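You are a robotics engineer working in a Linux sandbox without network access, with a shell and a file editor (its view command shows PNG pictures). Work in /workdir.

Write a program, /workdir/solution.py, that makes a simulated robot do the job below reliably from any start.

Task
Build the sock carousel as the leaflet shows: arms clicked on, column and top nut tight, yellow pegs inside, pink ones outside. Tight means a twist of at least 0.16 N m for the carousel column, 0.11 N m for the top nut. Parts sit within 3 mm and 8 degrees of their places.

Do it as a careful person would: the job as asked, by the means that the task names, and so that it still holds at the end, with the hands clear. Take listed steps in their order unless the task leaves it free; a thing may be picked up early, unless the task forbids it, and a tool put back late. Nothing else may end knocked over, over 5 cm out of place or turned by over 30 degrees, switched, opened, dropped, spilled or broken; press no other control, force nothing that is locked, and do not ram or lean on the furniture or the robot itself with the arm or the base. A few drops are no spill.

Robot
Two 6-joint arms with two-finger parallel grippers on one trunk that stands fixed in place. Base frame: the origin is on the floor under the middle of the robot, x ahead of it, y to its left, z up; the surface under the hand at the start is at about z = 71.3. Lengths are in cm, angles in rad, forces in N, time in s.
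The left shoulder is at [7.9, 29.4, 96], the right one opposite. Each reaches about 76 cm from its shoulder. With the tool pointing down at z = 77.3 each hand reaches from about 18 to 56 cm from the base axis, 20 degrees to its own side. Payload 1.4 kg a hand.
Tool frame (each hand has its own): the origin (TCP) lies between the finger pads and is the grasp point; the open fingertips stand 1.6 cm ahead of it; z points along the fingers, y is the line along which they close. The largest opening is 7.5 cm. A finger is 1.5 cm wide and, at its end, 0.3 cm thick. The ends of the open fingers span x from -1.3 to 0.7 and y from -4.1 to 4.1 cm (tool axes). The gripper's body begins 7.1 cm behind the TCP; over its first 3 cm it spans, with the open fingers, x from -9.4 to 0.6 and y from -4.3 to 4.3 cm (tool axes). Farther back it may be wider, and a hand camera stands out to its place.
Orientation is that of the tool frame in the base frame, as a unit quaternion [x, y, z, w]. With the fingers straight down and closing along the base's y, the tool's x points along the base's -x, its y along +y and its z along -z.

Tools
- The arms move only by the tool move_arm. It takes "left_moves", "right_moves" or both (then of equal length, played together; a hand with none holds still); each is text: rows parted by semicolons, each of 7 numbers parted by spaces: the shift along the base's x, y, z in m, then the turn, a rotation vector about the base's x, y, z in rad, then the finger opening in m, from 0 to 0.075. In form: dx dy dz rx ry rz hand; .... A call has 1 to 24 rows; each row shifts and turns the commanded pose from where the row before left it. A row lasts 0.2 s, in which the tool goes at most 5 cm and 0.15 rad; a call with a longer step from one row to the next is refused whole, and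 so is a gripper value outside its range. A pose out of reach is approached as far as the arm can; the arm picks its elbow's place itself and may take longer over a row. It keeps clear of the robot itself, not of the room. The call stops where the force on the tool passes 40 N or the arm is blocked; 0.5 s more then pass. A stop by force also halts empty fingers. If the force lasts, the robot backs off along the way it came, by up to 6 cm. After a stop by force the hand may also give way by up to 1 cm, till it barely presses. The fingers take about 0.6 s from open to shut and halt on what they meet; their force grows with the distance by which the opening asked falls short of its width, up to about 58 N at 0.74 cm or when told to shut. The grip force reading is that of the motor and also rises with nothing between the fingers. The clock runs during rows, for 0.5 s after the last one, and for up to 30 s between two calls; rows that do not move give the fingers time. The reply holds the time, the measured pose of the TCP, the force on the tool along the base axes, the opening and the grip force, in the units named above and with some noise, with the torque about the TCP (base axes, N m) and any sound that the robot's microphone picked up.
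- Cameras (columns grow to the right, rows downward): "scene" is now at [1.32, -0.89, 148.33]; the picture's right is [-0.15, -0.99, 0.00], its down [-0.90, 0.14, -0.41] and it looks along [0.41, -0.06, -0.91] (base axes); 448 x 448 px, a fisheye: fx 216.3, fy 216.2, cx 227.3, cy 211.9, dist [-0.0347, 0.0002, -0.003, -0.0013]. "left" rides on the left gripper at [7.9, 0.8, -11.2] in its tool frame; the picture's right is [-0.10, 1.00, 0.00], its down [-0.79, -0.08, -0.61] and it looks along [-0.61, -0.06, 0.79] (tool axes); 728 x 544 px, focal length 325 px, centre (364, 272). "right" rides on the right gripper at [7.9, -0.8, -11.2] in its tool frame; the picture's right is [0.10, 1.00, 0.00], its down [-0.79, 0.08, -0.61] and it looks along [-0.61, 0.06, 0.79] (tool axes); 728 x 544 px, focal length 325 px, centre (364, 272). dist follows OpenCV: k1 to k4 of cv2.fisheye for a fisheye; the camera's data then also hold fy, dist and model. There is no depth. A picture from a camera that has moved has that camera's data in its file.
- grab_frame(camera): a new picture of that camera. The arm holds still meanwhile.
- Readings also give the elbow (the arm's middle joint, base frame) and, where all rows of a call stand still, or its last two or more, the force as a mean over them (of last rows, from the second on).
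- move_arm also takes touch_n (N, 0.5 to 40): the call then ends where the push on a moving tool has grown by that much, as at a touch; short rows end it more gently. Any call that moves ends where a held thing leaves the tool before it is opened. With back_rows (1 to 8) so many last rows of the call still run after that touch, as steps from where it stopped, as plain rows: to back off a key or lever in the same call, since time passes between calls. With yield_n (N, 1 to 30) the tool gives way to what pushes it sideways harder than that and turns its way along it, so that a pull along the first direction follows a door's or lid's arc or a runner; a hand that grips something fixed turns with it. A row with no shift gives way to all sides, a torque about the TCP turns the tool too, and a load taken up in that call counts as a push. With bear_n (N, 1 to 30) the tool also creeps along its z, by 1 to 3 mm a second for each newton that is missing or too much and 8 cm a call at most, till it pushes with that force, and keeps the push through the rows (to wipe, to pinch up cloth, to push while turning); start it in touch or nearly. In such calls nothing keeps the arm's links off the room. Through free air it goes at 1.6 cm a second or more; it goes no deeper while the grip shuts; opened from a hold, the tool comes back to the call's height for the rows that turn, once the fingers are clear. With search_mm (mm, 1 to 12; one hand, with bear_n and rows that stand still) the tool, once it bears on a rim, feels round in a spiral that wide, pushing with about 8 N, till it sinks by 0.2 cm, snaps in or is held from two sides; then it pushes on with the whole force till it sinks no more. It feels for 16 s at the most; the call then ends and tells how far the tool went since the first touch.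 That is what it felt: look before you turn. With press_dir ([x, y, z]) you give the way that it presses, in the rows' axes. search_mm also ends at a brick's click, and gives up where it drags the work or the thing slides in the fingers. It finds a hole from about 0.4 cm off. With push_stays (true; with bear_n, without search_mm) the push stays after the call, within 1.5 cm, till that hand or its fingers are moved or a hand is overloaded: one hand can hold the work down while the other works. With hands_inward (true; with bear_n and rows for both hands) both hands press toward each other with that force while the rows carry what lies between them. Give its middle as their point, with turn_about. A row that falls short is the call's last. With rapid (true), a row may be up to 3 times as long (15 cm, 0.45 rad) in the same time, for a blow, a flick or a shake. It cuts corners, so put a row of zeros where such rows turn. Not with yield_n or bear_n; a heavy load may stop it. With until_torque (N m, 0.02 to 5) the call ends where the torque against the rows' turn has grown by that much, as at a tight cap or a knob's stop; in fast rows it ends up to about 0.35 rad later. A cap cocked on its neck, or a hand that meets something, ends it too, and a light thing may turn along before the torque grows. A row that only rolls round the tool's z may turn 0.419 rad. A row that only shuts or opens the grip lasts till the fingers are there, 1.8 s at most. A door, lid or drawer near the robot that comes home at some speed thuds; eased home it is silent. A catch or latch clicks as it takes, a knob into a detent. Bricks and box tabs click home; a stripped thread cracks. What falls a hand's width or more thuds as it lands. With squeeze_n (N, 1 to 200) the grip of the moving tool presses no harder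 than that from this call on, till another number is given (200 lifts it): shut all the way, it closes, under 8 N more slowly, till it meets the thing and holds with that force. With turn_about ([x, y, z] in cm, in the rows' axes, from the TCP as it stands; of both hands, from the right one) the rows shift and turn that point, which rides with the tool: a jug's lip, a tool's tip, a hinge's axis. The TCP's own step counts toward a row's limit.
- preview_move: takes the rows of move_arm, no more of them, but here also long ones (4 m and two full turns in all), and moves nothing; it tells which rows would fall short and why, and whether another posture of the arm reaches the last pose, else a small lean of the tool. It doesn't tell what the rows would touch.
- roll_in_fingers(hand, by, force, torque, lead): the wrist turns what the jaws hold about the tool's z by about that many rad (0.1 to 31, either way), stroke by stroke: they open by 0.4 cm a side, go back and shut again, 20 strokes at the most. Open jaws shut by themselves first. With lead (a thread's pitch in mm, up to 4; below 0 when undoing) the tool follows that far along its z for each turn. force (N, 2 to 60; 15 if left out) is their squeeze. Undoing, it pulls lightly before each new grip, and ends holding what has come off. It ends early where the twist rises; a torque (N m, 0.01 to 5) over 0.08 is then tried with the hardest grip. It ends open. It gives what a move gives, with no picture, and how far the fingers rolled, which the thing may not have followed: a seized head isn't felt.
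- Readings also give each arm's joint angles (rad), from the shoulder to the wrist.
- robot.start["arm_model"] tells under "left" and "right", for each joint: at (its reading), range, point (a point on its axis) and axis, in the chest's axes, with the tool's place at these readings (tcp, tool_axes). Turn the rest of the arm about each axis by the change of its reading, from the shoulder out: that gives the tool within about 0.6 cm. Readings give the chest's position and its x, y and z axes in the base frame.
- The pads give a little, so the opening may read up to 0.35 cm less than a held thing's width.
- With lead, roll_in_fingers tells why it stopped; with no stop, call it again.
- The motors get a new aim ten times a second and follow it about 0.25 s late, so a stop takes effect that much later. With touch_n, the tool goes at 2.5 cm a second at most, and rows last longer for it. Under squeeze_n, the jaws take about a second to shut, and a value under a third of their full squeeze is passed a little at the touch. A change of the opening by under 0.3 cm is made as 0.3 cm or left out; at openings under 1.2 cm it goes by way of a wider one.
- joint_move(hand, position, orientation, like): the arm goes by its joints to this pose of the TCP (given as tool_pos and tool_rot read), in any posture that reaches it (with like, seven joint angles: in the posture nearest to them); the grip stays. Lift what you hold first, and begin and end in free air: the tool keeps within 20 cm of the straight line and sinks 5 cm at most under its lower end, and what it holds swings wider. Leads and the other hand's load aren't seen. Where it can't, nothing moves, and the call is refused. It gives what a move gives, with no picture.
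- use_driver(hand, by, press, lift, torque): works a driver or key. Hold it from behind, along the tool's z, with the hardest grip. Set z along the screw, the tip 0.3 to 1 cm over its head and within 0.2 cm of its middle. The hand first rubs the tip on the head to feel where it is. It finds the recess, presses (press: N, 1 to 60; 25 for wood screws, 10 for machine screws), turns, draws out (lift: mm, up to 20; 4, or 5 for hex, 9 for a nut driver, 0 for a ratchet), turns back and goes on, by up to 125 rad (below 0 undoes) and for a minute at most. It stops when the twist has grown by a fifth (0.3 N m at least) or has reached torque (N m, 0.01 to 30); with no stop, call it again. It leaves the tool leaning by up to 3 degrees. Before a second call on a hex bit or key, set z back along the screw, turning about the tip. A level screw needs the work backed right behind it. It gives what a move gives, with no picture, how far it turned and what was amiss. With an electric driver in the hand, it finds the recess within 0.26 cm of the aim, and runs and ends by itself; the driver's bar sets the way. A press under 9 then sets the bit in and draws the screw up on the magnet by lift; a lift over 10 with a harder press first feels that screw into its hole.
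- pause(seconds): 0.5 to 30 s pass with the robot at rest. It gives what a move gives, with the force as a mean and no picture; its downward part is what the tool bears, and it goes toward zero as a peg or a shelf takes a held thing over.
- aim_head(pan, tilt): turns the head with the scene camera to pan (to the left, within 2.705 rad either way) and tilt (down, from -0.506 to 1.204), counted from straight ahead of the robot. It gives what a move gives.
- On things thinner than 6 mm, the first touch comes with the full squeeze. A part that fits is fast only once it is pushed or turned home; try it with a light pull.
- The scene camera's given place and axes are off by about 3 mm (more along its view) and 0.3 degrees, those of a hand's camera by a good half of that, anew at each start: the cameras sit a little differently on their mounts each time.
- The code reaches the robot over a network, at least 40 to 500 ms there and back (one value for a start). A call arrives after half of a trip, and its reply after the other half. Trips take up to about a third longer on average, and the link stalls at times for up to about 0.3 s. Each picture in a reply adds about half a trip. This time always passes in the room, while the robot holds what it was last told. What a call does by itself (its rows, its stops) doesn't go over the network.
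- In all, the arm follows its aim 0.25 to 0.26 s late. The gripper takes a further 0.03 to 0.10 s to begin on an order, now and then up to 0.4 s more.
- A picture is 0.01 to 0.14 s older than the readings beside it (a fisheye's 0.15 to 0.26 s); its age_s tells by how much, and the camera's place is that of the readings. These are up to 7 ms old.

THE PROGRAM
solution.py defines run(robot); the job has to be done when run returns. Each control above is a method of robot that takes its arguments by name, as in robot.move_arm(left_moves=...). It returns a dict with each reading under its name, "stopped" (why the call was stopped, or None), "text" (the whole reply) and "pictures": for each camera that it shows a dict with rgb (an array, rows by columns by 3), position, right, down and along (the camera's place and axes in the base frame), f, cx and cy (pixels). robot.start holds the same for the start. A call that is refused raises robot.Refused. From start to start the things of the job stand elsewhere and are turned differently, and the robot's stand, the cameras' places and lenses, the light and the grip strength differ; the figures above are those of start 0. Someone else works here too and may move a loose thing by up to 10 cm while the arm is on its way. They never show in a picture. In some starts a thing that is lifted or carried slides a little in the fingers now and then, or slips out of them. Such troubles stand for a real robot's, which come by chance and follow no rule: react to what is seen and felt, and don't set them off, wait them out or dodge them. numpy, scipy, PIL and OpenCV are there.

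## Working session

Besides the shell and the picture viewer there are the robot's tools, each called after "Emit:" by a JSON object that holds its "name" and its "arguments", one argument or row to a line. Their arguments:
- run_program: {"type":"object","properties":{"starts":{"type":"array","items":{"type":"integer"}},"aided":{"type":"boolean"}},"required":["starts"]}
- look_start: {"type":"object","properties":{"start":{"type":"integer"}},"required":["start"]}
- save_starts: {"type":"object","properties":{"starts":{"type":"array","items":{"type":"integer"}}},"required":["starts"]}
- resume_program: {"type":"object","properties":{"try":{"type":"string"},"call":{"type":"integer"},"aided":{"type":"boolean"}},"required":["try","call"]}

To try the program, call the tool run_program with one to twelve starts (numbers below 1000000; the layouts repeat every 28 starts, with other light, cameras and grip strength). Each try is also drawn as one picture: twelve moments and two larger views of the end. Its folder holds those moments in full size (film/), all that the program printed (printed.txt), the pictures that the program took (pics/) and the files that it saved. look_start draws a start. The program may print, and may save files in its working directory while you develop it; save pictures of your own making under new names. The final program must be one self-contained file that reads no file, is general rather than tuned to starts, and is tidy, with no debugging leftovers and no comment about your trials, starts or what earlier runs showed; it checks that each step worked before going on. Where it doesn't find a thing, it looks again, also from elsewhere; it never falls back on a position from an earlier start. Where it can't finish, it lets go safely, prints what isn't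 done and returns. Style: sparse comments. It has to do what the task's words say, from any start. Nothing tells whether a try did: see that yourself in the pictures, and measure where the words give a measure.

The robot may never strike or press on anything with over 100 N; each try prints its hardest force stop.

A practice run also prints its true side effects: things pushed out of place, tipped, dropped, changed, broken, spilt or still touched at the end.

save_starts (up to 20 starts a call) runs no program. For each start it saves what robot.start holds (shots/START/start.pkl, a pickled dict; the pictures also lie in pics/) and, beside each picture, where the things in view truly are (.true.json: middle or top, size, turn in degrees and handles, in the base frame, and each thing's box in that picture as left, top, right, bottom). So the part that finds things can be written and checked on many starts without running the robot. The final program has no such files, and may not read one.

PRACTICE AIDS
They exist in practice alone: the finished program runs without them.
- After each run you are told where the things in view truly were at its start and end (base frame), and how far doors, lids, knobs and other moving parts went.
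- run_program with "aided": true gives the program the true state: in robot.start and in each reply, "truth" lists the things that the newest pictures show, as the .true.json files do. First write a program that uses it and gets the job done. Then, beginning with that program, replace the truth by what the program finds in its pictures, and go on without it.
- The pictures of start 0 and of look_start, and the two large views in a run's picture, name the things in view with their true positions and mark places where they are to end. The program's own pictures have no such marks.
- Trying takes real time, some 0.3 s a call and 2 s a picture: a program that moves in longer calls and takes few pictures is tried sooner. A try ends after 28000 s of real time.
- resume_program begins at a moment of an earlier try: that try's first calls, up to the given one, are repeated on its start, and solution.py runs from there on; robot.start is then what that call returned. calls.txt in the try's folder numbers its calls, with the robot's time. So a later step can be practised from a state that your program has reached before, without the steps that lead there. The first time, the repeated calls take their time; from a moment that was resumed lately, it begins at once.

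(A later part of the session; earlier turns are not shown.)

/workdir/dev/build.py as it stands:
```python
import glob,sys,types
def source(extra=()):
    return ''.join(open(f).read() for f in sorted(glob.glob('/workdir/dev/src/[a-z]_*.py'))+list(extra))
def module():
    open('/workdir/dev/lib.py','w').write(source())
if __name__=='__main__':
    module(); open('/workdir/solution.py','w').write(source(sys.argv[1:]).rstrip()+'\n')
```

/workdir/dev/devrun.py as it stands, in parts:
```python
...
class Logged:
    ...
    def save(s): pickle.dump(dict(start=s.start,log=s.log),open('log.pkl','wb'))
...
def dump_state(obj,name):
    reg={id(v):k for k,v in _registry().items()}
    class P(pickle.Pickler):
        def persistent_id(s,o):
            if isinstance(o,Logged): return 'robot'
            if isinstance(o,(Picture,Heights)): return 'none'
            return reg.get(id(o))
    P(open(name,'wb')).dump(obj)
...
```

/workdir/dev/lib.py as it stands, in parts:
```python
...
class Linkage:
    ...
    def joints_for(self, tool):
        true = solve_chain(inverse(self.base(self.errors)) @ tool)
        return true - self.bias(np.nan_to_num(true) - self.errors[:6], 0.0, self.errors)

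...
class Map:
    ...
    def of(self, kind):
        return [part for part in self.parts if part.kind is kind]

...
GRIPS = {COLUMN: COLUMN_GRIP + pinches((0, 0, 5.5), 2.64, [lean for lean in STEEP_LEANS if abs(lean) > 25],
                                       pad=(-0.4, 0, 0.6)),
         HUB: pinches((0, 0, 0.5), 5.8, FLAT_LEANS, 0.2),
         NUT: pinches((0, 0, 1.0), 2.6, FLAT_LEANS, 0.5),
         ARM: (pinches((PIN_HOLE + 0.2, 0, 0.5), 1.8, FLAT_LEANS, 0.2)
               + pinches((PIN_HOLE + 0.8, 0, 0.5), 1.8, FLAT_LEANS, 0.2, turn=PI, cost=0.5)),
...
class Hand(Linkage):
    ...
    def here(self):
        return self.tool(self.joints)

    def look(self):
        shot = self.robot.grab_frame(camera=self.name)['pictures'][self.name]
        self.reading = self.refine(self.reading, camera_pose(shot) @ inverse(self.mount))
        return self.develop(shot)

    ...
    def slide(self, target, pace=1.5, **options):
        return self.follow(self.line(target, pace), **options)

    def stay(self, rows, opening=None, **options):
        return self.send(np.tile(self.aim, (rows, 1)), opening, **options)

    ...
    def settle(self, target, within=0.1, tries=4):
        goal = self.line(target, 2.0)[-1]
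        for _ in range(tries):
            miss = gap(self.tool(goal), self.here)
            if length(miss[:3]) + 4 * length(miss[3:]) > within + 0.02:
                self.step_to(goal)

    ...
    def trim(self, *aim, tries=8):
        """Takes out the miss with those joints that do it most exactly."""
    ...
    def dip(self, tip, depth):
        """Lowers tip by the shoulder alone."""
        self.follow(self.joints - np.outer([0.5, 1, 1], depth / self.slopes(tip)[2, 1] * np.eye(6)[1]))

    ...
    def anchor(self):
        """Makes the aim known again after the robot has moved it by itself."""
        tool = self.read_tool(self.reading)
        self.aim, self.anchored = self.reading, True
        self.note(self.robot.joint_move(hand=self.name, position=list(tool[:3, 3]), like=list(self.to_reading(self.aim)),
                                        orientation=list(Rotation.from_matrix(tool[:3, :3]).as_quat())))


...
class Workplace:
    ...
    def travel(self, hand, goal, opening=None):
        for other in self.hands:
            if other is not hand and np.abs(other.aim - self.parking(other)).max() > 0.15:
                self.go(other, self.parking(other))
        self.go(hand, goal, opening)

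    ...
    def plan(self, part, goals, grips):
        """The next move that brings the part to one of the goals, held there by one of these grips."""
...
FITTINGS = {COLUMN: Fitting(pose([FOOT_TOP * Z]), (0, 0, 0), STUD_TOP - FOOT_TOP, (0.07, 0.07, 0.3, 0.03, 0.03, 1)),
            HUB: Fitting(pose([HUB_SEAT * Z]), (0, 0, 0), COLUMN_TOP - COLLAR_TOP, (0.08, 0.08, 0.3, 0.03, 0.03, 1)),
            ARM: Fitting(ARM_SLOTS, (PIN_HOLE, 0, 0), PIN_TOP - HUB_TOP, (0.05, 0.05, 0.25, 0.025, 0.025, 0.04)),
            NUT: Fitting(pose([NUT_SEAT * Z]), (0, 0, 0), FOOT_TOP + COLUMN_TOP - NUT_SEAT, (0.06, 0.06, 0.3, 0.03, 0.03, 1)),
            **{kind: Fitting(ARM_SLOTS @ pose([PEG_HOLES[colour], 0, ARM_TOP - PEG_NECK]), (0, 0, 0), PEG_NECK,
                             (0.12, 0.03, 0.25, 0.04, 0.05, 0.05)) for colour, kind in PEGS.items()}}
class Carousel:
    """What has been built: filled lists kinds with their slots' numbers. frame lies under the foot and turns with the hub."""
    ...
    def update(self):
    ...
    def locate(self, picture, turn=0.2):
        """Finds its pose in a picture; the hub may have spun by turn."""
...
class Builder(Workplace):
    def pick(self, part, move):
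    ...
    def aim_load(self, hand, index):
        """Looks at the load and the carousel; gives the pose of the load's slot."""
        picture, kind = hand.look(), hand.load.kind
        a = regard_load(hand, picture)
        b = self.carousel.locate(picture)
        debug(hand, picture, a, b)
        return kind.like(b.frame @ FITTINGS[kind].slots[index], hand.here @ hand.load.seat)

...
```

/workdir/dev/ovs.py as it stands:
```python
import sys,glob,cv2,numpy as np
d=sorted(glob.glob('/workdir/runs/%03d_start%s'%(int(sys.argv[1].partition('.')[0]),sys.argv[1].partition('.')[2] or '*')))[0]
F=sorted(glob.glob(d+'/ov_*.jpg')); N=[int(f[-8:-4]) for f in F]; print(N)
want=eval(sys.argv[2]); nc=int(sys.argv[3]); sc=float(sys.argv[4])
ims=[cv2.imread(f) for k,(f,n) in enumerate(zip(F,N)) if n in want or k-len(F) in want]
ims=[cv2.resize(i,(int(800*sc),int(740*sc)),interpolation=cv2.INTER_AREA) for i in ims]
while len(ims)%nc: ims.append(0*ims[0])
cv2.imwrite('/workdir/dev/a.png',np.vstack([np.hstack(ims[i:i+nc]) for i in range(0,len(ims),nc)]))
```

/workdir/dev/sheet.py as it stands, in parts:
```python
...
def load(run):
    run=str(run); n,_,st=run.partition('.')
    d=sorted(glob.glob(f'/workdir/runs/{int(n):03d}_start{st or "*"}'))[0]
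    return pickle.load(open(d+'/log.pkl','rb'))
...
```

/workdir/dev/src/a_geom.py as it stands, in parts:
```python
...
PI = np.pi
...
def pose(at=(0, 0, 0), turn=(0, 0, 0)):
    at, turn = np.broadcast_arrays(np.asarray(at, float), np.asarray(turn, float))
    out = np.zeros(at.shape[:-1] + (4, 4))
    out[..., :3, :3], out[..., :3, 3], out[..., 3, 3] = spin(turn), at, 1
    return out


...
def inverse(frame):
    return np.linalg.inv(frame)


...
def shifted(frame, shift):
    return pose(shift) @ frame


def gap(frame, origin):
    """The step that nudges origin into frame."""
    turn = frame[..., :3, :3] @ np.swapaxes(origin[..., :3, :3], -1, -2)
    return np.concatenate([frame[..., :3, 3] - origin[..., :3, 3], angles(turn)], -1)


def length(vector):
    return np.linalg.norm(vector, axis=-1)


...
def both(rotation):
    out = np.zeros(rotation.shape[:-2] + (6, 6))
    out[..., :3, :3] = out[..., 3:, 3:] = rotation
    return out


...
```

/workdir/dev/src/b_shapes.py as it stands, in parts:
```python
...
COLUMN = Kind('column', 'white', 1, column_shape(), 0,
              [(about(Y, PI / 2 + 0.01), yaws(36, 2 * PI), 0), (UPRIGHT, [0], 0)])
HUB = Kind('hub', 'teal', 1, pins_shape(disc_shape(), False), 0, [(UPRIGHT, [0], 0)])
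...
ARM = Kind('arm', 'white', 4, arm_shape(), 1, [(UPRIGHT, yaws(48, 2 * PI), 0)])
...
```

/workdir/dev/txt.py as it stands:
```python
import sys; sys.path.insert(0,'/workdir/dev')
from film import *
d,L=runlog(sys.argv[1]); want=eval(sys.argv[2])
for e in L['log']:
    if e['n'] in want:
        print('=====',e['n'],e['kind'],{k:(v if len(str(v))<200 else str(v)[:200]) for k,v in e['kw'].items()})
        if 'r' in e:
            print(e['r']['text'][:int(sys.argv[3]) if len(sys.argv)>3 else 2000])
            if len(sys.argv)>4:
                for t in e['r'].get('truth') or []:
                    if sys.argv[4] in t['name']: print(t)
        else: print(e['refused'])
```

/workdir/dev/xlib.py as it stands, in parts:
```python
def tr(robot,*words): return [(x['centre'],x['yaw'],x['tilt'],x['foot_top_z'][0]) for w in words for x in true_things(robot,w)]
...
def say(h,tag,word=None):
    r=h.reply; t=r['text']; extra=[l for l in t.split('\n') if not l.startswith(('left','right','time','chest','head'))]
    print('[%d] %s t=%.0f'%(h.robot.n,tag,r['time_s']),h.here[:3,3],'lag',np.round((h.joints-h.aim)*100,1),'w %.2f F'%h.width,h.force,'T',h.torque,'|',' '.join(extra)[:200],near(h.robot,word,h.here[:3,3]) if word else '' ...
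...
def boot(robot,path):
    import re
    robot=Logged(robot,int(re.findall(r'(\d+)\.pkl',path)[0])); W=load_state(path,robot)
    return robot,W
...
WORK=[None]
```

Emit:
{"name": "resume_program", "arguments": {
  "try": "023_start1",
  "call": 260,
  "aided": true
}}

```text
start 1: the program ran to its end; ended at 767 s after 286 calls; force stops 0; side effects: none; picture: runs/025_start1/film.png
truly, at the start (base frame, cm): weighted carousel foot middle [37.8, 6.1, 75.8], turned -91.0 degrees; carousel hub middle [48.3, -24.1, 75.1], turned -125.0 degrees; carousel arm middle [23.7, -17.2, 74.5], turned -106.0 degrees; carousel arm middle [30.4, -15.8, 74.5], turned -90.0 degrees; carousel arm middle [36.0, -13.1, 74.5], turned -89.0 degrees; carousel arm middle [46.2, -9.7, 74.5], turned -100.0 degrees; yellow sock peg middle [44.6, -32.5, 76.6], turned 139.0 degrees; yellow sock peg middle [20.9, -27.7, 76.6], turned 162.0 degrees; yellow sock peg middle [41.3, -15.9, 76.6], turned 88.0 degrees; yellow sock peg middle [38.8, -22.3, 76.6], turned 23.0 degrees; pink sock peg middle [32.1, -8.1, 76.6], turned 170.0 degrees; pink sock peg middle [41.5, -10.3, 76.6], turned 174.0 degrees; pink sock peg middle [47.9, -37.4, 76.6], turned -103.0 degrees; carousel column middle [26.3, -3.3, 75.6], turned -171.0 degrees; top nut middle [63.9, -34.8, 75.0], turned -179.0 degrees; peg block middle [32.5, -29.5, 75.2], turned -90.0 degrees
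truly, at the end (base frame, cm): weighted carousel foot middle [37.8, 6.3, 75.8], turned -99.0 degrees; carousel hub middle [37.8, 6.2, 85.9], turned -136.0 degrees; carousel arm middle [23.7, -17.2, 74.5], turned -106.0 degrees; carousel arm middle [30.4, -15.8, 74.5], turned -90.0 degrees; carousel arm middle [33.5, 2.0, 86.1], turned -135.0 degrees; carousel column middle [37.8, 6.3, 82.1], turned 79.0 degrees; top nut middle [63.9, -34.8, 75.0], turned -179.0 degrees; crank grip middle [43.5, 24.5, 75.7], turned 90.0 degrees; crank arm middle [36.5, 28.3, 75.4], turned -90.0 degrees; carousel leaflet middle [64.5, -4.4, 87.3], turned -88.0 degrees; thumb nut middle [50.0, 27.7, 74.7], turned 90.0 degrees; brake disc middle [43.0, 33.0, 74.5], turned -90.0 degrees; spacer sleeve middle [56.5, 28.0, 76.3], turned -90.0 degrees; thumb nut middle [50.0, 33.5, 74.7], turned 90.0 degrees; peg block middle [32.5, -29.5, 75.2], turned -90.0 degrees; winch bridge middle [38.5, 47.0, 74.4], turned -90.0 degrees
] dz 0.03 relerr [-0.06 -0.02  0.05]
[532] dip 0.67 t=752 [35.77  3.85 87.92] lag [-0.2 -2.2  1.2 -1.9  0.3  0.8] w 1.70 F [-2.4 -1.9  1. ] T [ 0.04  0.01 -0.07] |  [([33.7, 1.9, 86.7], -133.0, 2, 86.1)]
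[-1.75 -0.4  -6.67 -0.23  0.09  0.2 ]
[533] push 0 t=753 [35.74  3.92 87.78] lag [-0.8 -2.3 -1.3  3.6 -2.2 -1.5] w 1.70 F [-1.9 -3.   7.6] T [ 0.1  -0.01  0.08] |  [([33.6, 2.1, 86.6], -135.0, 1, 86.0)]
[-1.18 -0.29  1.91 -0.06  0.06  0.04]
[534] push 5 t=754 [35.68  3.93 87.64] lag [-0.6 -5.5 -2.7 -4.6 -1.9 -0.6] w 1.70 F [-1.5 -2.2 13. ] T [0.1  0.04 0.06] |  [([33.6, 2.1, 86.5], -135.0, 0, 86.0)]
[-1.64 -0.16  0.61  0.03  0.02 -0.02]
[535] push 10 t=756 [35.62  3.81 87.52] lag [  1.   -8.5  -3.  -14.   -1.8   2. ] w 1.70 F [-3.1 -0.7 13.3] T [ 0.29 -0.04 -0.01] |  [([33.6, 2.1, 86.5], -135.0, 0, 86.0)]
[-2.27 -1.44 -0.66 -0.01  0.07 -0.04]
[536] push 15 t=757 [35.5   3.7  87.25] lag [  1.  -11.1  -5.8 -16.1  -1.8   2. ] w 1.70 F [-5.4 -3.5 20. ] T [ 0.3  -0.14 -0.05] | heard: snap [([33.6, 2.1, 86.4], -135.0, 0, 85.9)]
[-3.61 -2.55 -3.45 -0.07  0.13 -0.02]
[537] push 20 t=758 [35.26  3.42 86.53] lag [  1.  -13.1  -8.  -22.   -1.9   2. ] w 1.70 F [-4.8 -2.4 22.9] T [ 0.42 -0.14 -0.01] |  [([33.6, 2.1, 86.4], -135.0, 0, 85.9)]
[ -6.31  -5.68 -10.99  -0.23   0.26  -0.02]
[538] push 25 t=759 [35.18  3.35 86.58] lag [  1.  -11.9  -9.6 -29.4  -1.9   2. ] w 1.70 F [-0.3  2.3 21.5] T [ 0.36 -0.2  -0.03] |  [([33.5, 2.1, 86.4], -135.0, 1, 85.8)]
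[ -6.95  -6.22 -10.39  -0.17   0.21  -0.  ]
[539] push 30 t=760 [35.05  3.27 86.36] lag [  1.1 -14.7 -12.2 -38.9  -1.8   2. ] w 1.70 F [-0.5  2.  26.5] T [ 0.47 -0.31  0.01] |  [([33.5, 2.1, 86.4], -135.0, 1, 85.8)]
[ -8.38  -7.12 -12.67  -0.23   0.26   0.01]
[540] relax t=762 [35.68  3.84 87.58] lag [ 0.7 -3.5 -1.3 -3.7 -1.8  1.6] w 1.70 F [-3.3  0.3  8.1] T [ 0.06 -0.01  0.  ] |  [([33.6, 2.1, 86.4], -135.0, 1, 85.8)]
   [541] met 0.92/193 0.77/184 seat [ 3.09 -0.03 -0.36] dz -0.06 relerr [-0.07  0.03  0.01]
[542] pull t=763 [35.71  3.87 87.65] lag [ 0.7 -0.1  1.3  1.8 -1.8  1.2] w 1.70 F [-2.8  0.2  2.8] T [-0.02  0.08 -0.01] |  [([33.6, 2.1, 86.4], -135.0, 1, 85.8)]
[545] off t=767 [36.    4.   92.31] lag [ 0.5  1.8  2.5 -3.5 -1.2  1.1] w 3.00 F [ 0.2 -0.6 -2.8] T [ 0.08 -0.01 -0.01] |  
[([23.7, -17.2, 74.5], -106.0, 0, 74.0), ([30.4, -15.8, 74.5], -90.0, 0, 74.0), ([33.5, 2.0, 86.1], -135.0, 4, 85.2), ([46.2, -9.7, 74.5], -100.0, 0, 74.0), ([36.5, 28.3, 75.4], -90.0, 0, 74.0), ([37.8, 6.2, 85.9], -136.0, 4, 84.6)]
```

```bash
cd /workdir; dev/p 170 | grep -v "^  [a-z]" | head -70; python3 dev/ovs.py 25 "[-4,-3,-2,-1]" 2 0.8; python3 dev/txt.py 25 "[536]" 900; python3 -c "
import pickle
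L=pickle.load(open('runs/025_start1/log.pkl','rb'))['log']
print([e['r'].keys() for e in L if e['n']==536])"
```

```text
/workdir/runs/025_start1 state_532.pkl state_546.pkl
42.83873202225613
3.8521082406180835 right [0.7] [0.74] True 2
pick miss [ 0.26  0.1   0.04  0.   -0.01 -0.  ]
[268] lifted t=411 [ 36.85 -10.43  81.05] lag [-1.   2.4  1.1 -2.1 -1.1 -0.8] w 1.70 F [-0.1  0.3 -2.4] T [ 0.03 -0.03  0.01] |  [([36.5, -13.0, 79.8], -90.0, 1, 79.2)]
   [270] met 0.94/195 0.81/151 seat [ 3.1  -0.01 -0.37] dz 0.06 relerr [ 0.04  0.01 -0.06]
   miss [ 4.62  0.94 -8.24  0.08 -0.47  0.66]
   trims 1 [-0.15 -0.1  -0.25  0.13 -0.19 -0.03]
   [273] met 0.96/193 0.77/184 seat [ 3.09 -0.02 -0.37] dz -0.02 relerr [-0.03  0.08  0.08]
   miss [-0.43  0.77 -0.69  0.13 -0.26 -0.4 ]
   trims 8 [-0.41 -0.14  0.55 -0.16  0.01 -0.62]
   [282] met 0.95/193 0.78/188 seat [ 3.09 -0.02 -0.37] dz -0.04 relerr [-0.02 -0.03  0.11]
   miss [-1.05 -0.53  0.51 -0.1  -0.05 -1.05]
   trims 8 [-1.11  0.01  0.37  0.79 -0.09 -0.06]
   [291] met 0.94/193 0.79/186 seat [ 3.09 -0.03 -0.36] dz -0.01 relerr [0.02 0.01 0.11]
   miss [ 0.31  1.12  0.46  0.7  -0.04  0.61]
   trims 6 [-0.08  0.52  0.45 -0.08 -0.04 -0.23]
   [298] met 0.95/193 0.79/173 seat [ 3.09 -0.03 -0.37] dz -0.03 relerr [-0.07  0.06  0.11]
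   miss [-0.42 -0.44  0.49 -0.16 -0.07 -0.56]
[299] dip 0.07 t=452 [35.71  3.92 88.45] lag [ 0.6 -3.4 -0.7  1.3 -0.7  1.3] w 1.70 F [-3.1 -2.1  6. ] T [-0.03  0.04 -0.01] |  [([33.6, 2.1, 87.3], -135.0, 1, 86.7)]
[-0.21 -0.25 -0.67 -0.07  0.01  0.22]
   [301] met 0.95/195 0.80/155 seat [ 3.1  -0.03 -0.38] dz 0.16 relerr [-0.01  0.01 -0.  ]
   miss [-3.84  0.14 -2.33 -0.14 -0.17  0.16]
   trims 8 [ 1.64  0.05 -0.62  0.28 -0.12  0.26]
   [312] met 0.95/193 0.82/183 seat [ 3.09 -0.03 -0.37] dz 0.00 relerr [-0.04  0.08  0.03]
   miss [ 4.22  0.43 -1.24  0.31 -0.18  1.01]
   trims 8 [ 0.72  0.26 -1.17 -0.28  0.22  0.32]
   [321] met 0.95/193 0.86/160 seat [ 3.09 -0.03 -0.37] dz 0.03 relerr [-0.   -0.    0.01]
   miss [-0.24 -2.22 -0.98 -0.28  0.26 -0.95]
   trims 8 [-0.02  0.57  0.2   0.41  0.49 -0.38]
   [330] met 0.94/193 0.81/189 seat [ 3.09 -0.03 -0.37] dz 0.02 relerr [-0.09  0.03  0.04]
   miss [0.23 3.5  0.16 0.49 0.47 1.45]
   trims 8 [ 0.98 -0.38 -0.12 -0.57  0.38  0.52]
   [339] met 0.94/193 0.75/164 seat [ 3.1  -0.03 -0.37] dz -0.01 relerr [-0.06  0.05  0.11]
   miss [ 3.24 -0.38 -0.16 -0.62  0.38 -0.18]
   trims 3 [ 0.18  0.11  0.18 -0.24  0.65  0.17]
   [343] met 0.95/193 0.81/178 seat [ 3.09 -0.03 -0.37] dz 0.00 relerr [-0.07  0.04  0.03]
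[344] dip 0.03 t=511 [35.81  3.97 88.52] lag [-0.3 -3.4  0.5  1.2  0.8 -0.4] w 1.70 F [-3.7 -4.2  3.9] T [-0.06  0.01 -0.01] |  [([33.8, 2.1, 87.4], -133.0, 1, 86.8)]
[-0.11  0.86 -0.29 -0.19  0.12 -0.07]
   [346] met 0.94/193 0.79/172 seat [ 3.09 -0.03 -0.37] dz 0.11 relerr [-0.03 -0.03  0.04]
   miss [ 0.82 -0.68 -1.37 -0.19  0.86 -0.84]
   trims 8 [-1.15  0.32 -0.32  0.07  0.16 -0.23]
   [356] met 0.95/193 0.81/178 seat [ 3.09 -0.03 -0.37] dz 0.10 relerr [-0.08 -0.05  0.03]
   miss [-1.39 -1.57 -0.4   0.06 -0.   -0.81]
   trims 8 [-0.01  0.13 -0.47  0.75 -0.17 -0.3 ]
   [365] met 0.94/195 0.82/186 seat [ 3.09 -0.03 -0.37] dz 0.11 relerr [-0.04 -0.03  0.04]
   miss [ 0.93  2.88 -0.51  0.73 -0.22  0.78]
   trims 1 [ 0.44  0.09 -0.46 -0.15 -0.18  0.12]
   [367] met 0.96/193 0.84/166 seat [ 3.09 -0.03 -0.37] dz 0.11 relerr [-0.05 -0.01  0.04]
   miss [ 1.11 -1.99 -0.53 -0.19 -0.2  -0.94]
   trims 8 [ 0.47  0.21 -0.49  0.41 -0.16 -0.55]
   [376] met 0.94/193 0.82/183 seat [ 3.09 -0.03 -0.37] dz 0.09 relerr [-0.09  0.02  0.04]
   miss [ 1.46  1.4  -0.54  0.39 -0.08 -0.03]
   trims 8 [ 0.6   0.09 -0.45 -0.21 -0.03 -0.5 ]
   [385] met 0.95/193 0.81/172 seat [ 3.09 -0.03 -0.37] dz 0.11 relerr [-0.   -0.03  0.02]
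[386] dip 0.13 t=565 [35.8   3.95 88.5 ] lag [-0.6 -3.2 -0.7 -1.2  0.6 -1. ] w 1.70 F [-3.1 -4.   4.5] T [-0.02 -0.02  0.03] |  [([33.7, 2.1, 87.3], -134.0, 1, 86.7)]
[-0.15 -0.16 -1.31 -0.15  0.06  0.2 ]
   [388] met 0.95/195 0.81/164 seat [ 3.09 -0.03 -0.38] dz 0.16 relerr [-0.11  0.   -0.01]
   miss [-0.48  0.11 -1.72 -0.15  0.38  0.  ]
   trims 1 [ 0.08  0.68 -0.05 -0.2  -0.   -0.19]
   [391] met 0.96/195 0.81/171 seat [ 3.09 -0.03 -0.37] dz 0.06 relerr [0.01 0.03 0.05]
   miss [ 2.1  -1.22 -0.52 -0.23 -0.16 -0.91]
   trims 4 [ 0.24  0.07 -0.02  0.62 -0.06 -0.22]
   [396] met 0.94/195 0.81/188 seat [ 3.09 -0.03 -0.37] dz 0.06 relerr [-0.05  0.04  0.03]
   miss [ 0.73  5.03  0.03  0.73 -0.03  1.81]
   trims 8 [ 0.26  0.39 -0.05 -0.4   0.01  0.96]
   [405] met 0.95/193 0.81/163 seat [ 3.09 -0.03 -0.37] dz 0.05 relerr [-0.03 -0.01  0.05]
   miss [ 0.51  0.13 -0.05 -0.47  0.1   0.17]
[406] dip 0.06 t=590 [35.83  3.94 88.53] lag [ 0.6 -3.3 -0.4  1.2  0.8  1.3] w 1.70 F [-2.5 -2.   3.9] T [-0.04  0.05 -0.07] |  [([33.8, 2.1, 87.4], -133.0, 1, 86.8)]
[-0.39  0.89 -0.59 -0.17 -0.02 -0.05]
[270, 273, 282, 291, 298, 301, 312, 321, 330, 339, 343, 346, 356, 365, 367, 376, 385, 388, 391, 396, 405, 408, 411, 420, 429, 438, 447, 450, 461, 470, 479, 488, 497, 500, 505, 510, 519, 522, 531, 541, 546]
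===== 536 move_arm {'right_moves': '-0.014960 -0.016101 -0.020015 -0.063262 0.057406 0.002252 0.000000; 0.000000 0.000000 0.000000 0.000000 0.000000 0.000000 0.000000'}
time_s: 756.6
left_tool_pos: [12.24, 47.1, 102.24]
left_tool_rot: [-0.565, 0.825, 0.01, -0.003]
left_wrist_force: [0.6, -0.1, -1.5]
left_torque: [0.05, 0.01, 0.06]
left_gripper_width: 5.95
left_grip_force: 0.1
left_joint angles: [-1.203, -0.168, 0.0, 1.808, 1.494, 1.59, -0.002]
left_elbow: [5.11, 27.69, 122.0]
right_tool_pos: [35.26, 3.76, 87.37]
right_tool_rot: [-0.353, 0.872, 0.14, 0.308]
right_wrist_force: [-5.4, -3.5, 20.0]
right_torque: [0.3, -0.14, -0.05]
right_gripper_width: 1.7
right_grip_force: 53.7
right_joint angles: [0.86, 0.335, 0.0, 1.983, 0.134, 1.6, 0.079]
right_elbow: [12.99, -21.92, 120.91]
right joints allow a turn about the tool's z of: [2.094, -2.094]
chest position: [-0.03, 0.01, 95.99]
chest axes: [[1.0, 0.0, 0.0003], [0.0, 1.0, 0.0001], [-0.0003, -0.0001, 1.0]]
head pan, tilt: [-0.152, 0.949]
heard: snap
[dict_keys(['stopped', 'text', 'time_s', 'left_tool_pos', 'left_tool_rot', 'left_wrist_force', 'left_torque', 'left_gripper_width', 'left_grip_force', 'left_joint angles', 'left_elbow', 'right_tool_pos', 'right_tool_rot', 'right_wrist_force', 'right_torque', 'right_gripper_width', 'right_grip_force', 'right_joint angles', 'right_elbow', "right joints allow a turn about the tool's z of", 'chest position', 'chest axes', 'head pan, tilt', 'heard', 'truth', 'pictures'])]
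```

View /workdir/dev/a.png

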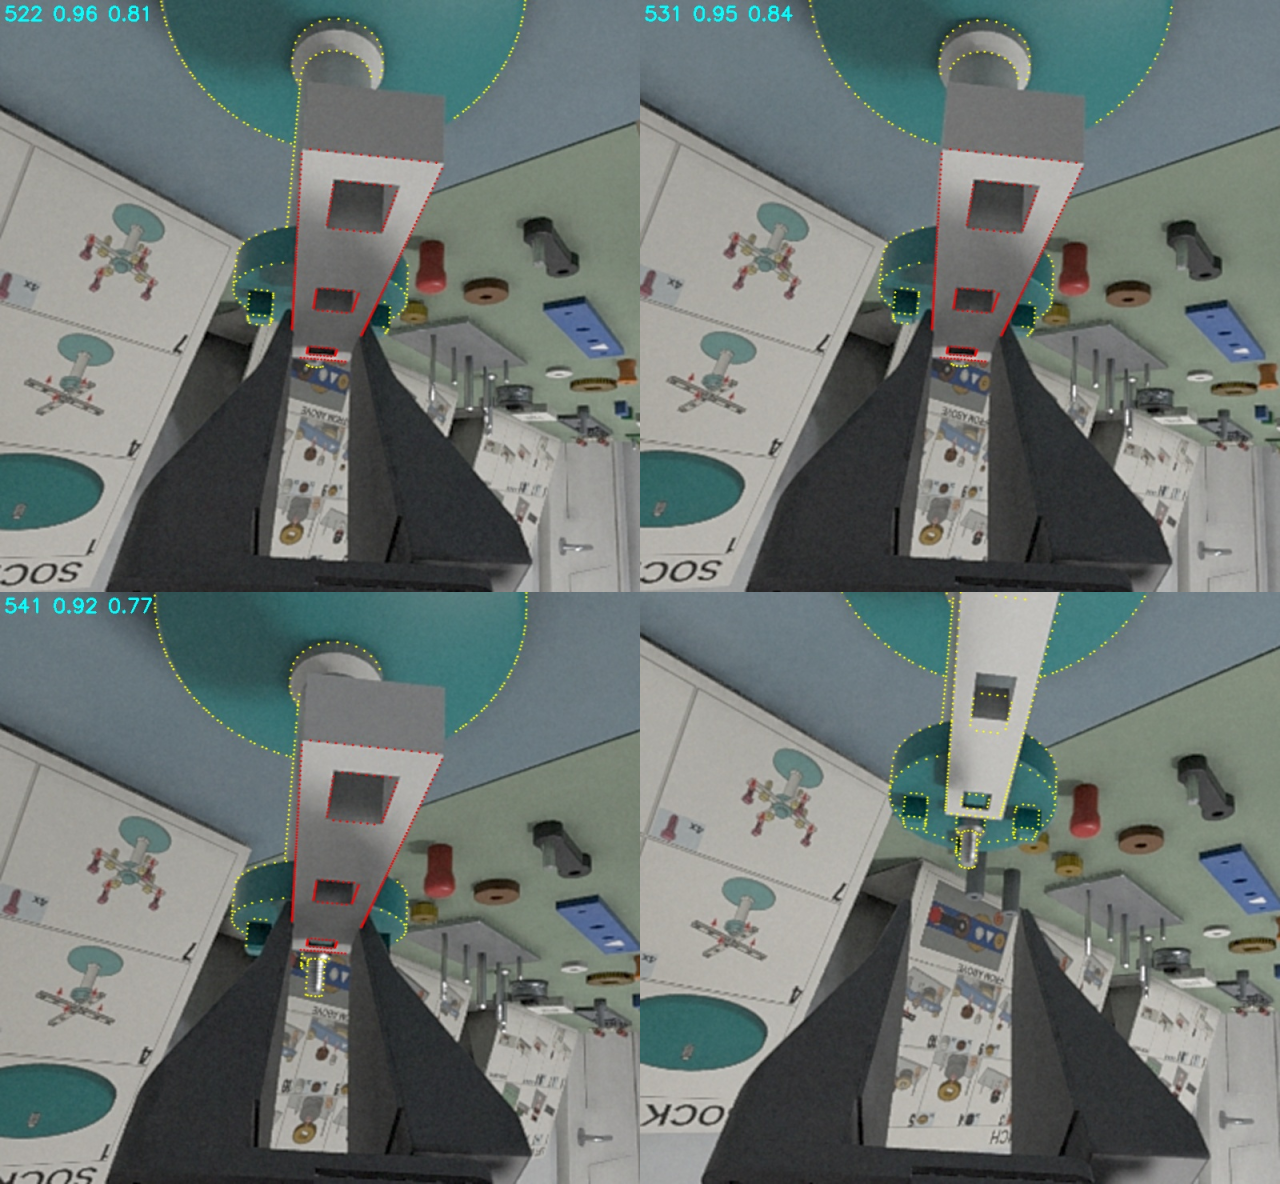

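```bash
cd /workdir; python3 dev/film.py 25 "[270,273]" 2 5 "(260,150,440,290)" >/dev/null; cp dev/a.png dev/b.png; dev/p 170 | grep -A1 "dip "; cat > dev/x9.py <<'EOF'
def run(robot):
    robot,W=boot(robot,'/workdir/runs/023_start1/state_260.pkl')
    try:
        WORK[0]=W; h=W.hands[1]; W.carousel=C=Carousel(W.carousel.frame); C.filled=[(COLUMN,0),(HUB,0)]; C.update()
        C.locate(h.look(),PI/4)
        part=min(W.map.of(ARM),key=lambda p:length(p.middle-[36,-13,74])); F=FITTINGS[ARM]
        goals=shifted(C.frame@F.slots,0.3*Z)
        m=W.plan(part,goals,GRIPS[ARM]); h=m.hand; idx=int(length(goals[:,:3,3]-m.target[:3,3]).argmin()); print(m.cost,h.name,m.grip.leans,m.grip.costs,m.final,idx)
        W.pick(part,m); say(h,'lifted','arm')
        W.travel(h,h.joints_for(shifted(m.target,(F.entry+2)*Z)@inverse(h.load.seat)))
        slot=W.aim_load(h,idx); W.idx=idx; W.slot=slot
        dump_state(W,'state_%d.pkl'%robot.n)
        lip=pose(F.lip); tip=h.load.seat@lip; rim=shifted(slot,F.entry*Z)@lip
        for off in ((0.1,0),(0,0.15),(-0.15,0),(0,-0.15),(0.2,0.2),(-0.2,-0.2)):
            h.settle(shifted(rim,0.6*Z)@inverse(tip),0.2,2); slot=W.aim_load(h,idx); tip=h.load.seat@lip; rim=shifted(slot,F.entry*Z)@lip
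            h.trim(tip,rim@pose([*off,0]),0.4,(0.08,0.08,0.3,0.04,0.04,0.06),tries=3)
            h.dip(tip,(h.here@tip)[2,3]-rim[2,3]+0.15); say(h,'dip','arm'); print(off,both(rim[:3,:3]).T@gap(h.here@tip,rim)*10)
            h.stay(1,bear_n=8,search_mm=4,press_dir=[0,0,-1]); say(h,'search','arm'); print(both(rim[:3,:3]).T@gap(h.here@tip,rim)*10,tr(robot,'hub'))
            if h.reply.get('heard'): break
            h.anchor(); say(h,'anchor','arm'); h.slide(shifted(rim,0.8*Z)@inverse(tip),0.5)
    except Exception: traceback.print_exc(file=sys.stdout)
    robot.save()
EOF
python3 dev/build.py dev/devrun.py dev/xlib.py dev/x9.py
```

```text
[299] dip 0.07 t=452 [35.71  3.92 88.45] lag [ 0.6 -3.4 -0.7  1.3 -0.7  1.3] w 1.70 F [-3.1 -2.1  6. ] T [-0.03  0.04 -0.01] |  [([33.6, 2.1, 87.3], -135.0, 1, 86.7)]
[-0.21 -0.25 -0.67 -0.07  0.01  0.22]
--
[344] dip 0.03 t=511 [35.81  3.97 88.52] lag [-0.3 -3.4  0.5  1.2  0.8 -0.4] w 1.70 F [-3.7 -4.2  3.9] T [-0.06  0.01 -0.01] |  [([33.8, 2.1, 87.4], -133.0, 1, 86.8)]
[-0.11  0.86 -0.29 -0.19  0.12 -0.07]
--
[386] dip 0.13 t=565 [35.8   3.95 88.5 ] lag [-0.6 -3.2 -0.7 -1.2  0.6 -1. ] w 1.70 F [-3.1 -4.   4.5] T [-0.02 -0.02  0.03] |  [([33.7, 2.1, 87.3], -134.0, 1, 86.7)]
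[-0.15 -0.16 -1.31 -0.15  0.06  0.2 ]
--
[406] dip 0.06 t=590 [35.83  3.94 88.53] lag [ 0.6 -3.3 -0.4  1.2  0.8  1.3] w 1.70 F [-2.5 -2.   3.9] T [-0.04  0.05 -0.07] |  [([33.8, 2.1, 87.4], -133.0, 1, 86.8)]
[-0.39  0.89 -0.59 -0.17 -0.02 -0.05]
--
[448] dip 0.04 t=644 [35.79  3.92 88.5 ] lag [ 0.6 -3.5 -0.4 -1.1 -0.7  0.3] w 1.70 F [-1.3 -2.3  4.8] T [-0.02  0.03 -0.01] |  [([33.7, 2.1, 87.3], -133.0, 1, 86.8)]
[-0.5  -0.22 -0.41  0.1   0.19  0.33]
--
[498] dip 0.03 t=710 [35.81  3.99 88.55] lag [ 0.6 -3.6  0.8 -1.7 -0.8  1. ] w 1.70 F [-3.3 -3.9  4.3] T [-0.01  0.09 -0.04] |  [([33.7, 2.1, 87.4], -134.0, 1, 86.8)]
[ 0.1   0.33 -0.25 -0.05  0.1   0.07]
--
[532] dip 0.67 t=752 [35.77  3.85 87.92] lag [-0.2 -2.2  1.2 -1.9  0.3  0.8] w 1.70 F [-2.4 -1.9  1. ] T [ 0.04  0.01 -0.07] |  [([33.7, 1.9, 86.7], -133.0, 2, 86.1)]
[-1.75 -0.4  -6.67 -0.23  0.09  0.2 ]
```

View /workdir/dev/b.png

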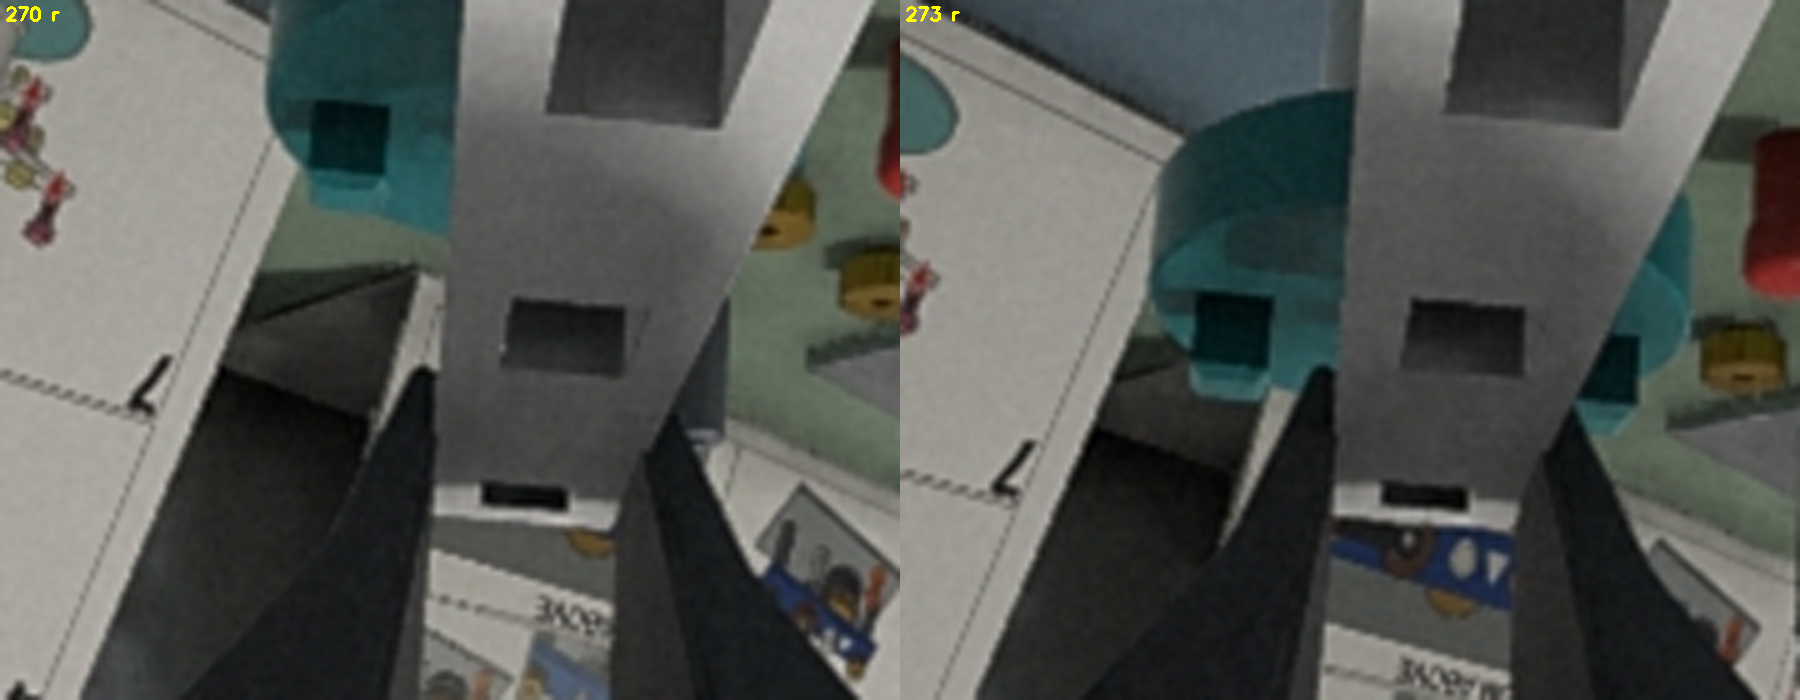

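Emit:
{"name": "resume_program", "arguments": {
  "try": "023_start1",
  "call": 260,
  "aided": true
}}

```text
start 1: the program ran to its end; ended at 580 s after 61 calls; force stops 0; side effects: cr arm2 is still touched; picture: runs/026_start1/film.png
truly, at the start (base frame, cm): weighted carousel foot middle [37.8, 6.1, 75.8], turned -91.0 degrees; carousel hub middle [48.3, -24.1, 75.1], turned -125.0 degrees; carousel arm middle [23.7, -17.2, 74.5], turned -106.0 degrees; carousel arm middle [30.4, -15.8, 74.5], turned -90.0 degrees; carousel arm middle [36.0, -13.1, 74.5], turned -89.0 degrees; carousel arm middle [46.2, -9.7, 74.5], turned -100.0 degrees; yellow sock peg middle [44.6, -32.5, 76.6], turned 139.0 degrees; yellow sock peg middle [20.9, -27.7, 76.6], turned 162.0 degrees; yellow sock peg middle [41.3, -15.9, 76.6], turned 88.0 degrees; yellow sock peg middle [38.8, -22.3, 76.6], turned 23.0 degrees; pink sock peg middle [32.1, -8.1, 76.6], turned 170.0 degrees; pink sock peg middle [41.5, -10.3, 76.6], turned 174.0 degrees; pink sock peg middle [47.9, -37.4, 76.6], turned -103.0 degrees; carousel column middle [26.3, -3.3, 75.6], turned -171.0 degrees; top nut middle [63.9, -34.8, 75.0], turned -179.0 degrees; peg block middle [32.5, -29.5, 75.2], turned -90.0 degrees
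truly, at the end (base frame, cm): weighted carousel foot middle [37.8, 6.3, 75.8], turned -99.0 degrees; carousel hub middle [37.9, 6.3, 85.8], turned -173.0 degrees; carousel arm middle [23.7, -17.2, 74.5], turned -106.0 degrees; carousel arm middle [30.4, -15.8, 74.5], turned -90.0 degrees; carousel arm middle [32.6, 4.4, 88.2], turned -164.0 degrees; carousel arm middle [46.2, -9.7, 74.5], turned -100.0 degrees; pink sock peg middle [41.5, -10.3, 76.6], turned 174.0 degrees; carousel column middle [37.8, 6.3, 82.1], turned 79.0 degrees; top nut middle [63.9, -34.8, 75.0], turned -179.0 degrees; crank grip middle [43.5, 24.5, 75.7], turned 90.0 degrees; crank arm middle [36.5, 28.3, 75.4], turned -90.0 degrees; axle cap middle [54.5, 22.5, 74.7], turned 90.0 degrees; thumb nut middle [50.0, 27.7, 74.7], turned 90.0 degrees; carousel leaflet middle [64.5, -4.4, 87.3], turned -88.0 degrees; brake disc middle [43.0, 33.0, 74.5], turned -90.0 degrees; spacer sleeve middle [56.5, 28.0, 76.3], turned -90.0 degrees
 0, 84.7)]
[294] anchor t=495 [35.95  4.52 88.72] lag [ 0.2 -0.2 -0.1 -0.5 -0.4  0.3] w 1.70 F [-1.2 -0.4  3.1] T [-0.04  0.04 -0.01] |  [([33.8, 2.9, 86.9], -136.0, 8, 85.7)]
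   [297] met 0.47/206 0.63/178 seat [ 3.31  0.41 -0.35] dz 0.00 relerr [-0.39  0.26  0.09]
[300] dip t=504 [35.41  4.58 88.79] lag [-0.7 -2.4  1.2 -0.9 -1.1 -0.9] w 1.70 F [-2.8 -4.2  0.7] T [0.06 0.01 0.06] |  [([32.7, 3.3, 87.3], -153.0, 0, 86.8)]
(0, -0.15) [-0.56 -1.46  0.64  0.07 -0.01 -0.17]
[301] search t=522 [35.4   5.38 88.67] lag [ 2.6 -0.7  1.2 -4.3  6.5  4. ] w 1.70 F [-5.15 -3.98  9.27] T [-0.02  0.01 -0.01] | the right tool went since the first touch: [-0.1, 0.2, -0.01] [([33.0, 4.1, 87.2], -156.0, 3, 86.4)]
[-5.3  -7.62  0.    0.19  0.43 -0.66] [([37.9, 6.3, 85.8], -163.0, 1, 84.7)]
[302] anchor t=523 [35.61  5.14 88.8 ] lag [-0.2 -0.3 -0.2  0.4  0.6 -0.1] w 1.70 F [-1.5 -0.4  3.4] T [0.03 0.04 0.01] |  [([33.0, 4.1, 87.2], -156.0, 3, 86.4)]
   [304] met 0.49/206 0.72/177 seat [ 3.32  0.41 -0.35] dz 0.16 relerr [-0.33  0.42  0.03]
[308] dip t=531 [35.18  4.71 88.72] lag [-0.6 -2.2 -0.2  0.7 -1.2  1.1] w 1.70 F [-1.2 -3.6  1.6] T [0.05 0.08 0.05] |  [([32.5, 3.9, 87.2], -160.0, 3, 86.5)]
(0.2, 0.2) [ 0.74  0.76 -1.04 -0.18  0.35  0.11]
[309] search t=549 [35.46  4.53 88.5 ] lag [ -1.3  -7.1  14.4 -21.2  -1.7  -0.8] w 1.70 F [-4.33 -1.96  9.05] T [ 0.05 -0.05  0.08] | the right tool went since the first touch: [0.04, -0.01, -0.1] [([32.7, 4.0, 86.8], -160.0, 9, 85.6)]
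[-2.99  2.19 -1.5  -0.8   1.31  0.2 ] [([37.9, 6.3, 85.8], -165.0, 0, 84.7)]
[310] anchor t=550 [35.34  4.77 88.66] lag [ 0.3 -0.2 -0.2 -0.3  0.  -0. ] w 1.70 F [-1.2 -1.   3.2] T [-0.06  0.03 -0.01] |  [([32.7, 4.0, 86.8], -160.0, 9, 85.6)]
   [314] met 0.50/206 0.82/165 seat [ 3.32  0.42 -0.36] dz 0.05 relerr [-0.27  0.47  0.04]
[318] dip t=560 [35.47  5.25 88.77] lag [ 0.8 -2.2  1.1  0.8 -0.9  1. ] w 1.70 F [-2.4 -3.   0.9] T [0.01 0.05 0.  ] |  [([32.7, 4.5, 87.3], -163.0, 1, 86.7)]
(-0.2, -0.2) [-3.34 -2.9   0.1  -0.21  0.05  0.21]
[319] search t=578 [35.14  5.71 88.56] lag [  5.   -4.3  10.1 -13.1   8.6   4.6] w 1.70 F [-4.38 -2.84  9.07] T [-0.11 -0.03 -0.1 ] | the right tool went since the first touch: [-0.38, 0.32, -0.11] [([32.5, 5.0, 86.9], -165.0, 7, 85.8)]
[-3.5  -7.85 -0.4  -0.34  1.08 -0.18] [([37.8, 6.3, 85.9], -172.0, 4, 84.6)]
[320] anchor t=579 [35.3   5.61 88.73] lag [ 0.  -0.5  0.4 -0.9  0.5 -0.8] w 1.70 F [-1.7 -2.   2.2] T [-0.03 -0.01  0.05] |  [([32.5, 5.0, 86.9], -165.0, 7, 85.9)]
```

```bash
cd /workdir; dev/p 250 24; python3 dev/ovs.py 26 "[272,273,274,280,281,282,283,288,289,290,291,297]" 3 0.6
```

```text
/workdir/runs/026_start1 state_270.pkl
3.8521082406180835 right [0.7] [0.74] True 2
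pick miss [-0.39 -0.08 -0.24 -0.01  0.01 -0.01]
[268] lifted t=411 [ 37.34 -10.26  81.25] lag [-0.8  2.1  1.6 -2.7 -1.2 -1.3] w 1.70 F [ 0.1  0.  -1.9] T [ 0.04 -0.03  0.04] |  [([37.2, -12.9, 79.7], -88.0, 3, 79.1)]
   [270] met 0.35/204 0.68/146 seat [ 3.31  0.53 -0.26] dz -0.05 relerr [-0.54  0.38  0.14]
   [272] met 0.29/207 0.65/168 seat [ 3.41  0.52 -0.32] dz -0.12 relerr [-0.65  0.22  0.09]
[276] dip t=423 [36.38  3.44 88.82] lag [ 0.4 -2.1 -0.8 -1.3  0.6 -0.8] w 1.70 F [-1.4 -1.2  2. ] T [-0.03 -0.02  0.  ] |  [([34.3, 1.4, 87.3], -129.0, 0, 86.8)]
(0.1, 0) [ 1.39  0.12  0.93 -0.19 -0.26  0.1 ]
[277] search t=441 [36.64  3.87 88.68] lag [-0.5 -2.   1.8 -7.8 -2.1  0.4] w 1.70 F [-3.03 -3.57  9.45] T [-0.05  0.06 -0.02] | the right tool went since the first touch: [0.03, -0.05, -0.04] [([34.7, 1.9, 87.2], -129.0, 3, 86.5)]
[-4.29 -1.32  0.13 -0.46  0.11  0.11] [([37.8, 6.3, 85.8], -137.0, 1, 84.7)]
[278] anchor t=442 [36.66  3.86 88.77] lag [-0.3 -0.2 -0.1  0.1 -0.3  0.2] w 1.70 F [-1.1 -1.8  4.1] T [-0.01 -0.04 -0.04] |  [([34.7, 1.9, 87.2], -129.0, 3, 86.5)]
   [282] met 0.30/207 0.64/172 seat [ 3.43  0.48 -0.44] dz -0.11 relerr [-0.56  0.15  0.17]
[284] dip t=449 [36.94  3.6  88.84] lag [ 0.6 -2.1  0.8  0.6  0.6  0.7] w 1.70 F [-1.2 -1.4  2. ] T [-0.03  0.02 -0.06] |  [([35.2, 1.5, 87.3], -125.0, 1, 86.7)]
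(0, 0.15) [-2.26  1.81  1.63 -0.02 -0.05  0.06]
[285] search t=467 [36.52  3.82 88.61] lag [  2.   -7.3  17.2 -23.9   2.    1.1] w 1.70 F [-2.68 -4.58  9.05] T [-0.03  0.04 -0.05] | the right tool went since the first touch: [-0.39, 0.1, -0.11] [([35.0, 1.8, 86.9], -125.0, 9, 85.6)]
[-4.   -2.4   0.93  0.22  1.24  0.09] [([37.8, 6.3, 85.8], -144.0, 1, 84.7)]
[286] anchor t=468 [36.67  3.8  88.73] lag [ 0.1 -0.1 -0.2 -0.3  0.2 -0.1] w 1.70 F [-0.2  0.1  2.9] T [-0.05  0.08  0.02] |  [([35.0, 1.8, 86.9], -125.0, 9, 85.6)]
   [289] met 0.43/207 0.62/179 seat [ 3.41  0.4  -0.39] dz -0.05 relerr [-0.49  0.04  0.07]
[292] dip t=476 [36.23  4.08 88.76] lag [-0.6 -2.  -0.6  1.   0.8  1. ] w 1.70 F [-1.9 -2.7  2.1] T [-0.04  0.02 -0.02] |  [([34.0, 2.4, 87.3], -138.0, 1, 86.7)]
(-0.15, 0) [-2.36 -0.18  0.18  0.   -0.05  0.2 ]
[293] search t=494 [36.07  4.27 88.56] lag [ -1.6  -6.5  14.2 -21.7  -3.5  -0. ] w 1.70 F [-2.96 -3.44  9.07] T [ 0.    0.03 -0.08] | the right tool went since the first touch: [-0.43, 0.37, -0.1] [([33.8, 2.9, 86.9], -136.0, 8, 85.7)]
[-4.5  -3.77 -0.04 -0.39  1.13  0.48] [([37.9, 6.3, 85.8], -161.0, 0, 84.7)]
[294] anchor t=495 [35.95  4.52 88.72] lag [ 0.2 -0.2 -0.1 -0.5 -0.4  0.3] w 1.70 F [-1.2 -0.4  3.1] T [-0.04  0.04 -0.01] |  [([33.8, 2.9, 86.9], -136.0, 8, 85.7)]
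   [297] met 0.47/206 0.63/178 seat [ 3.31  0.41 -0.35] dz 0.00 relerr [-0.39  0.26  0.09]
[300] dip t=504 [35.41  4.58 88.79] lag [-0.7 -2.4  1.2 -0.9 -1.1 -0.9] w 1.70 F [-2.8 -4.2  0.7] T [0.06 0.01 0.06] |  [([32.7, 3.3, 87.3], -153.0, 0, 86.8)]
[270, 272, 282, 289, 297, 304, 314]
```

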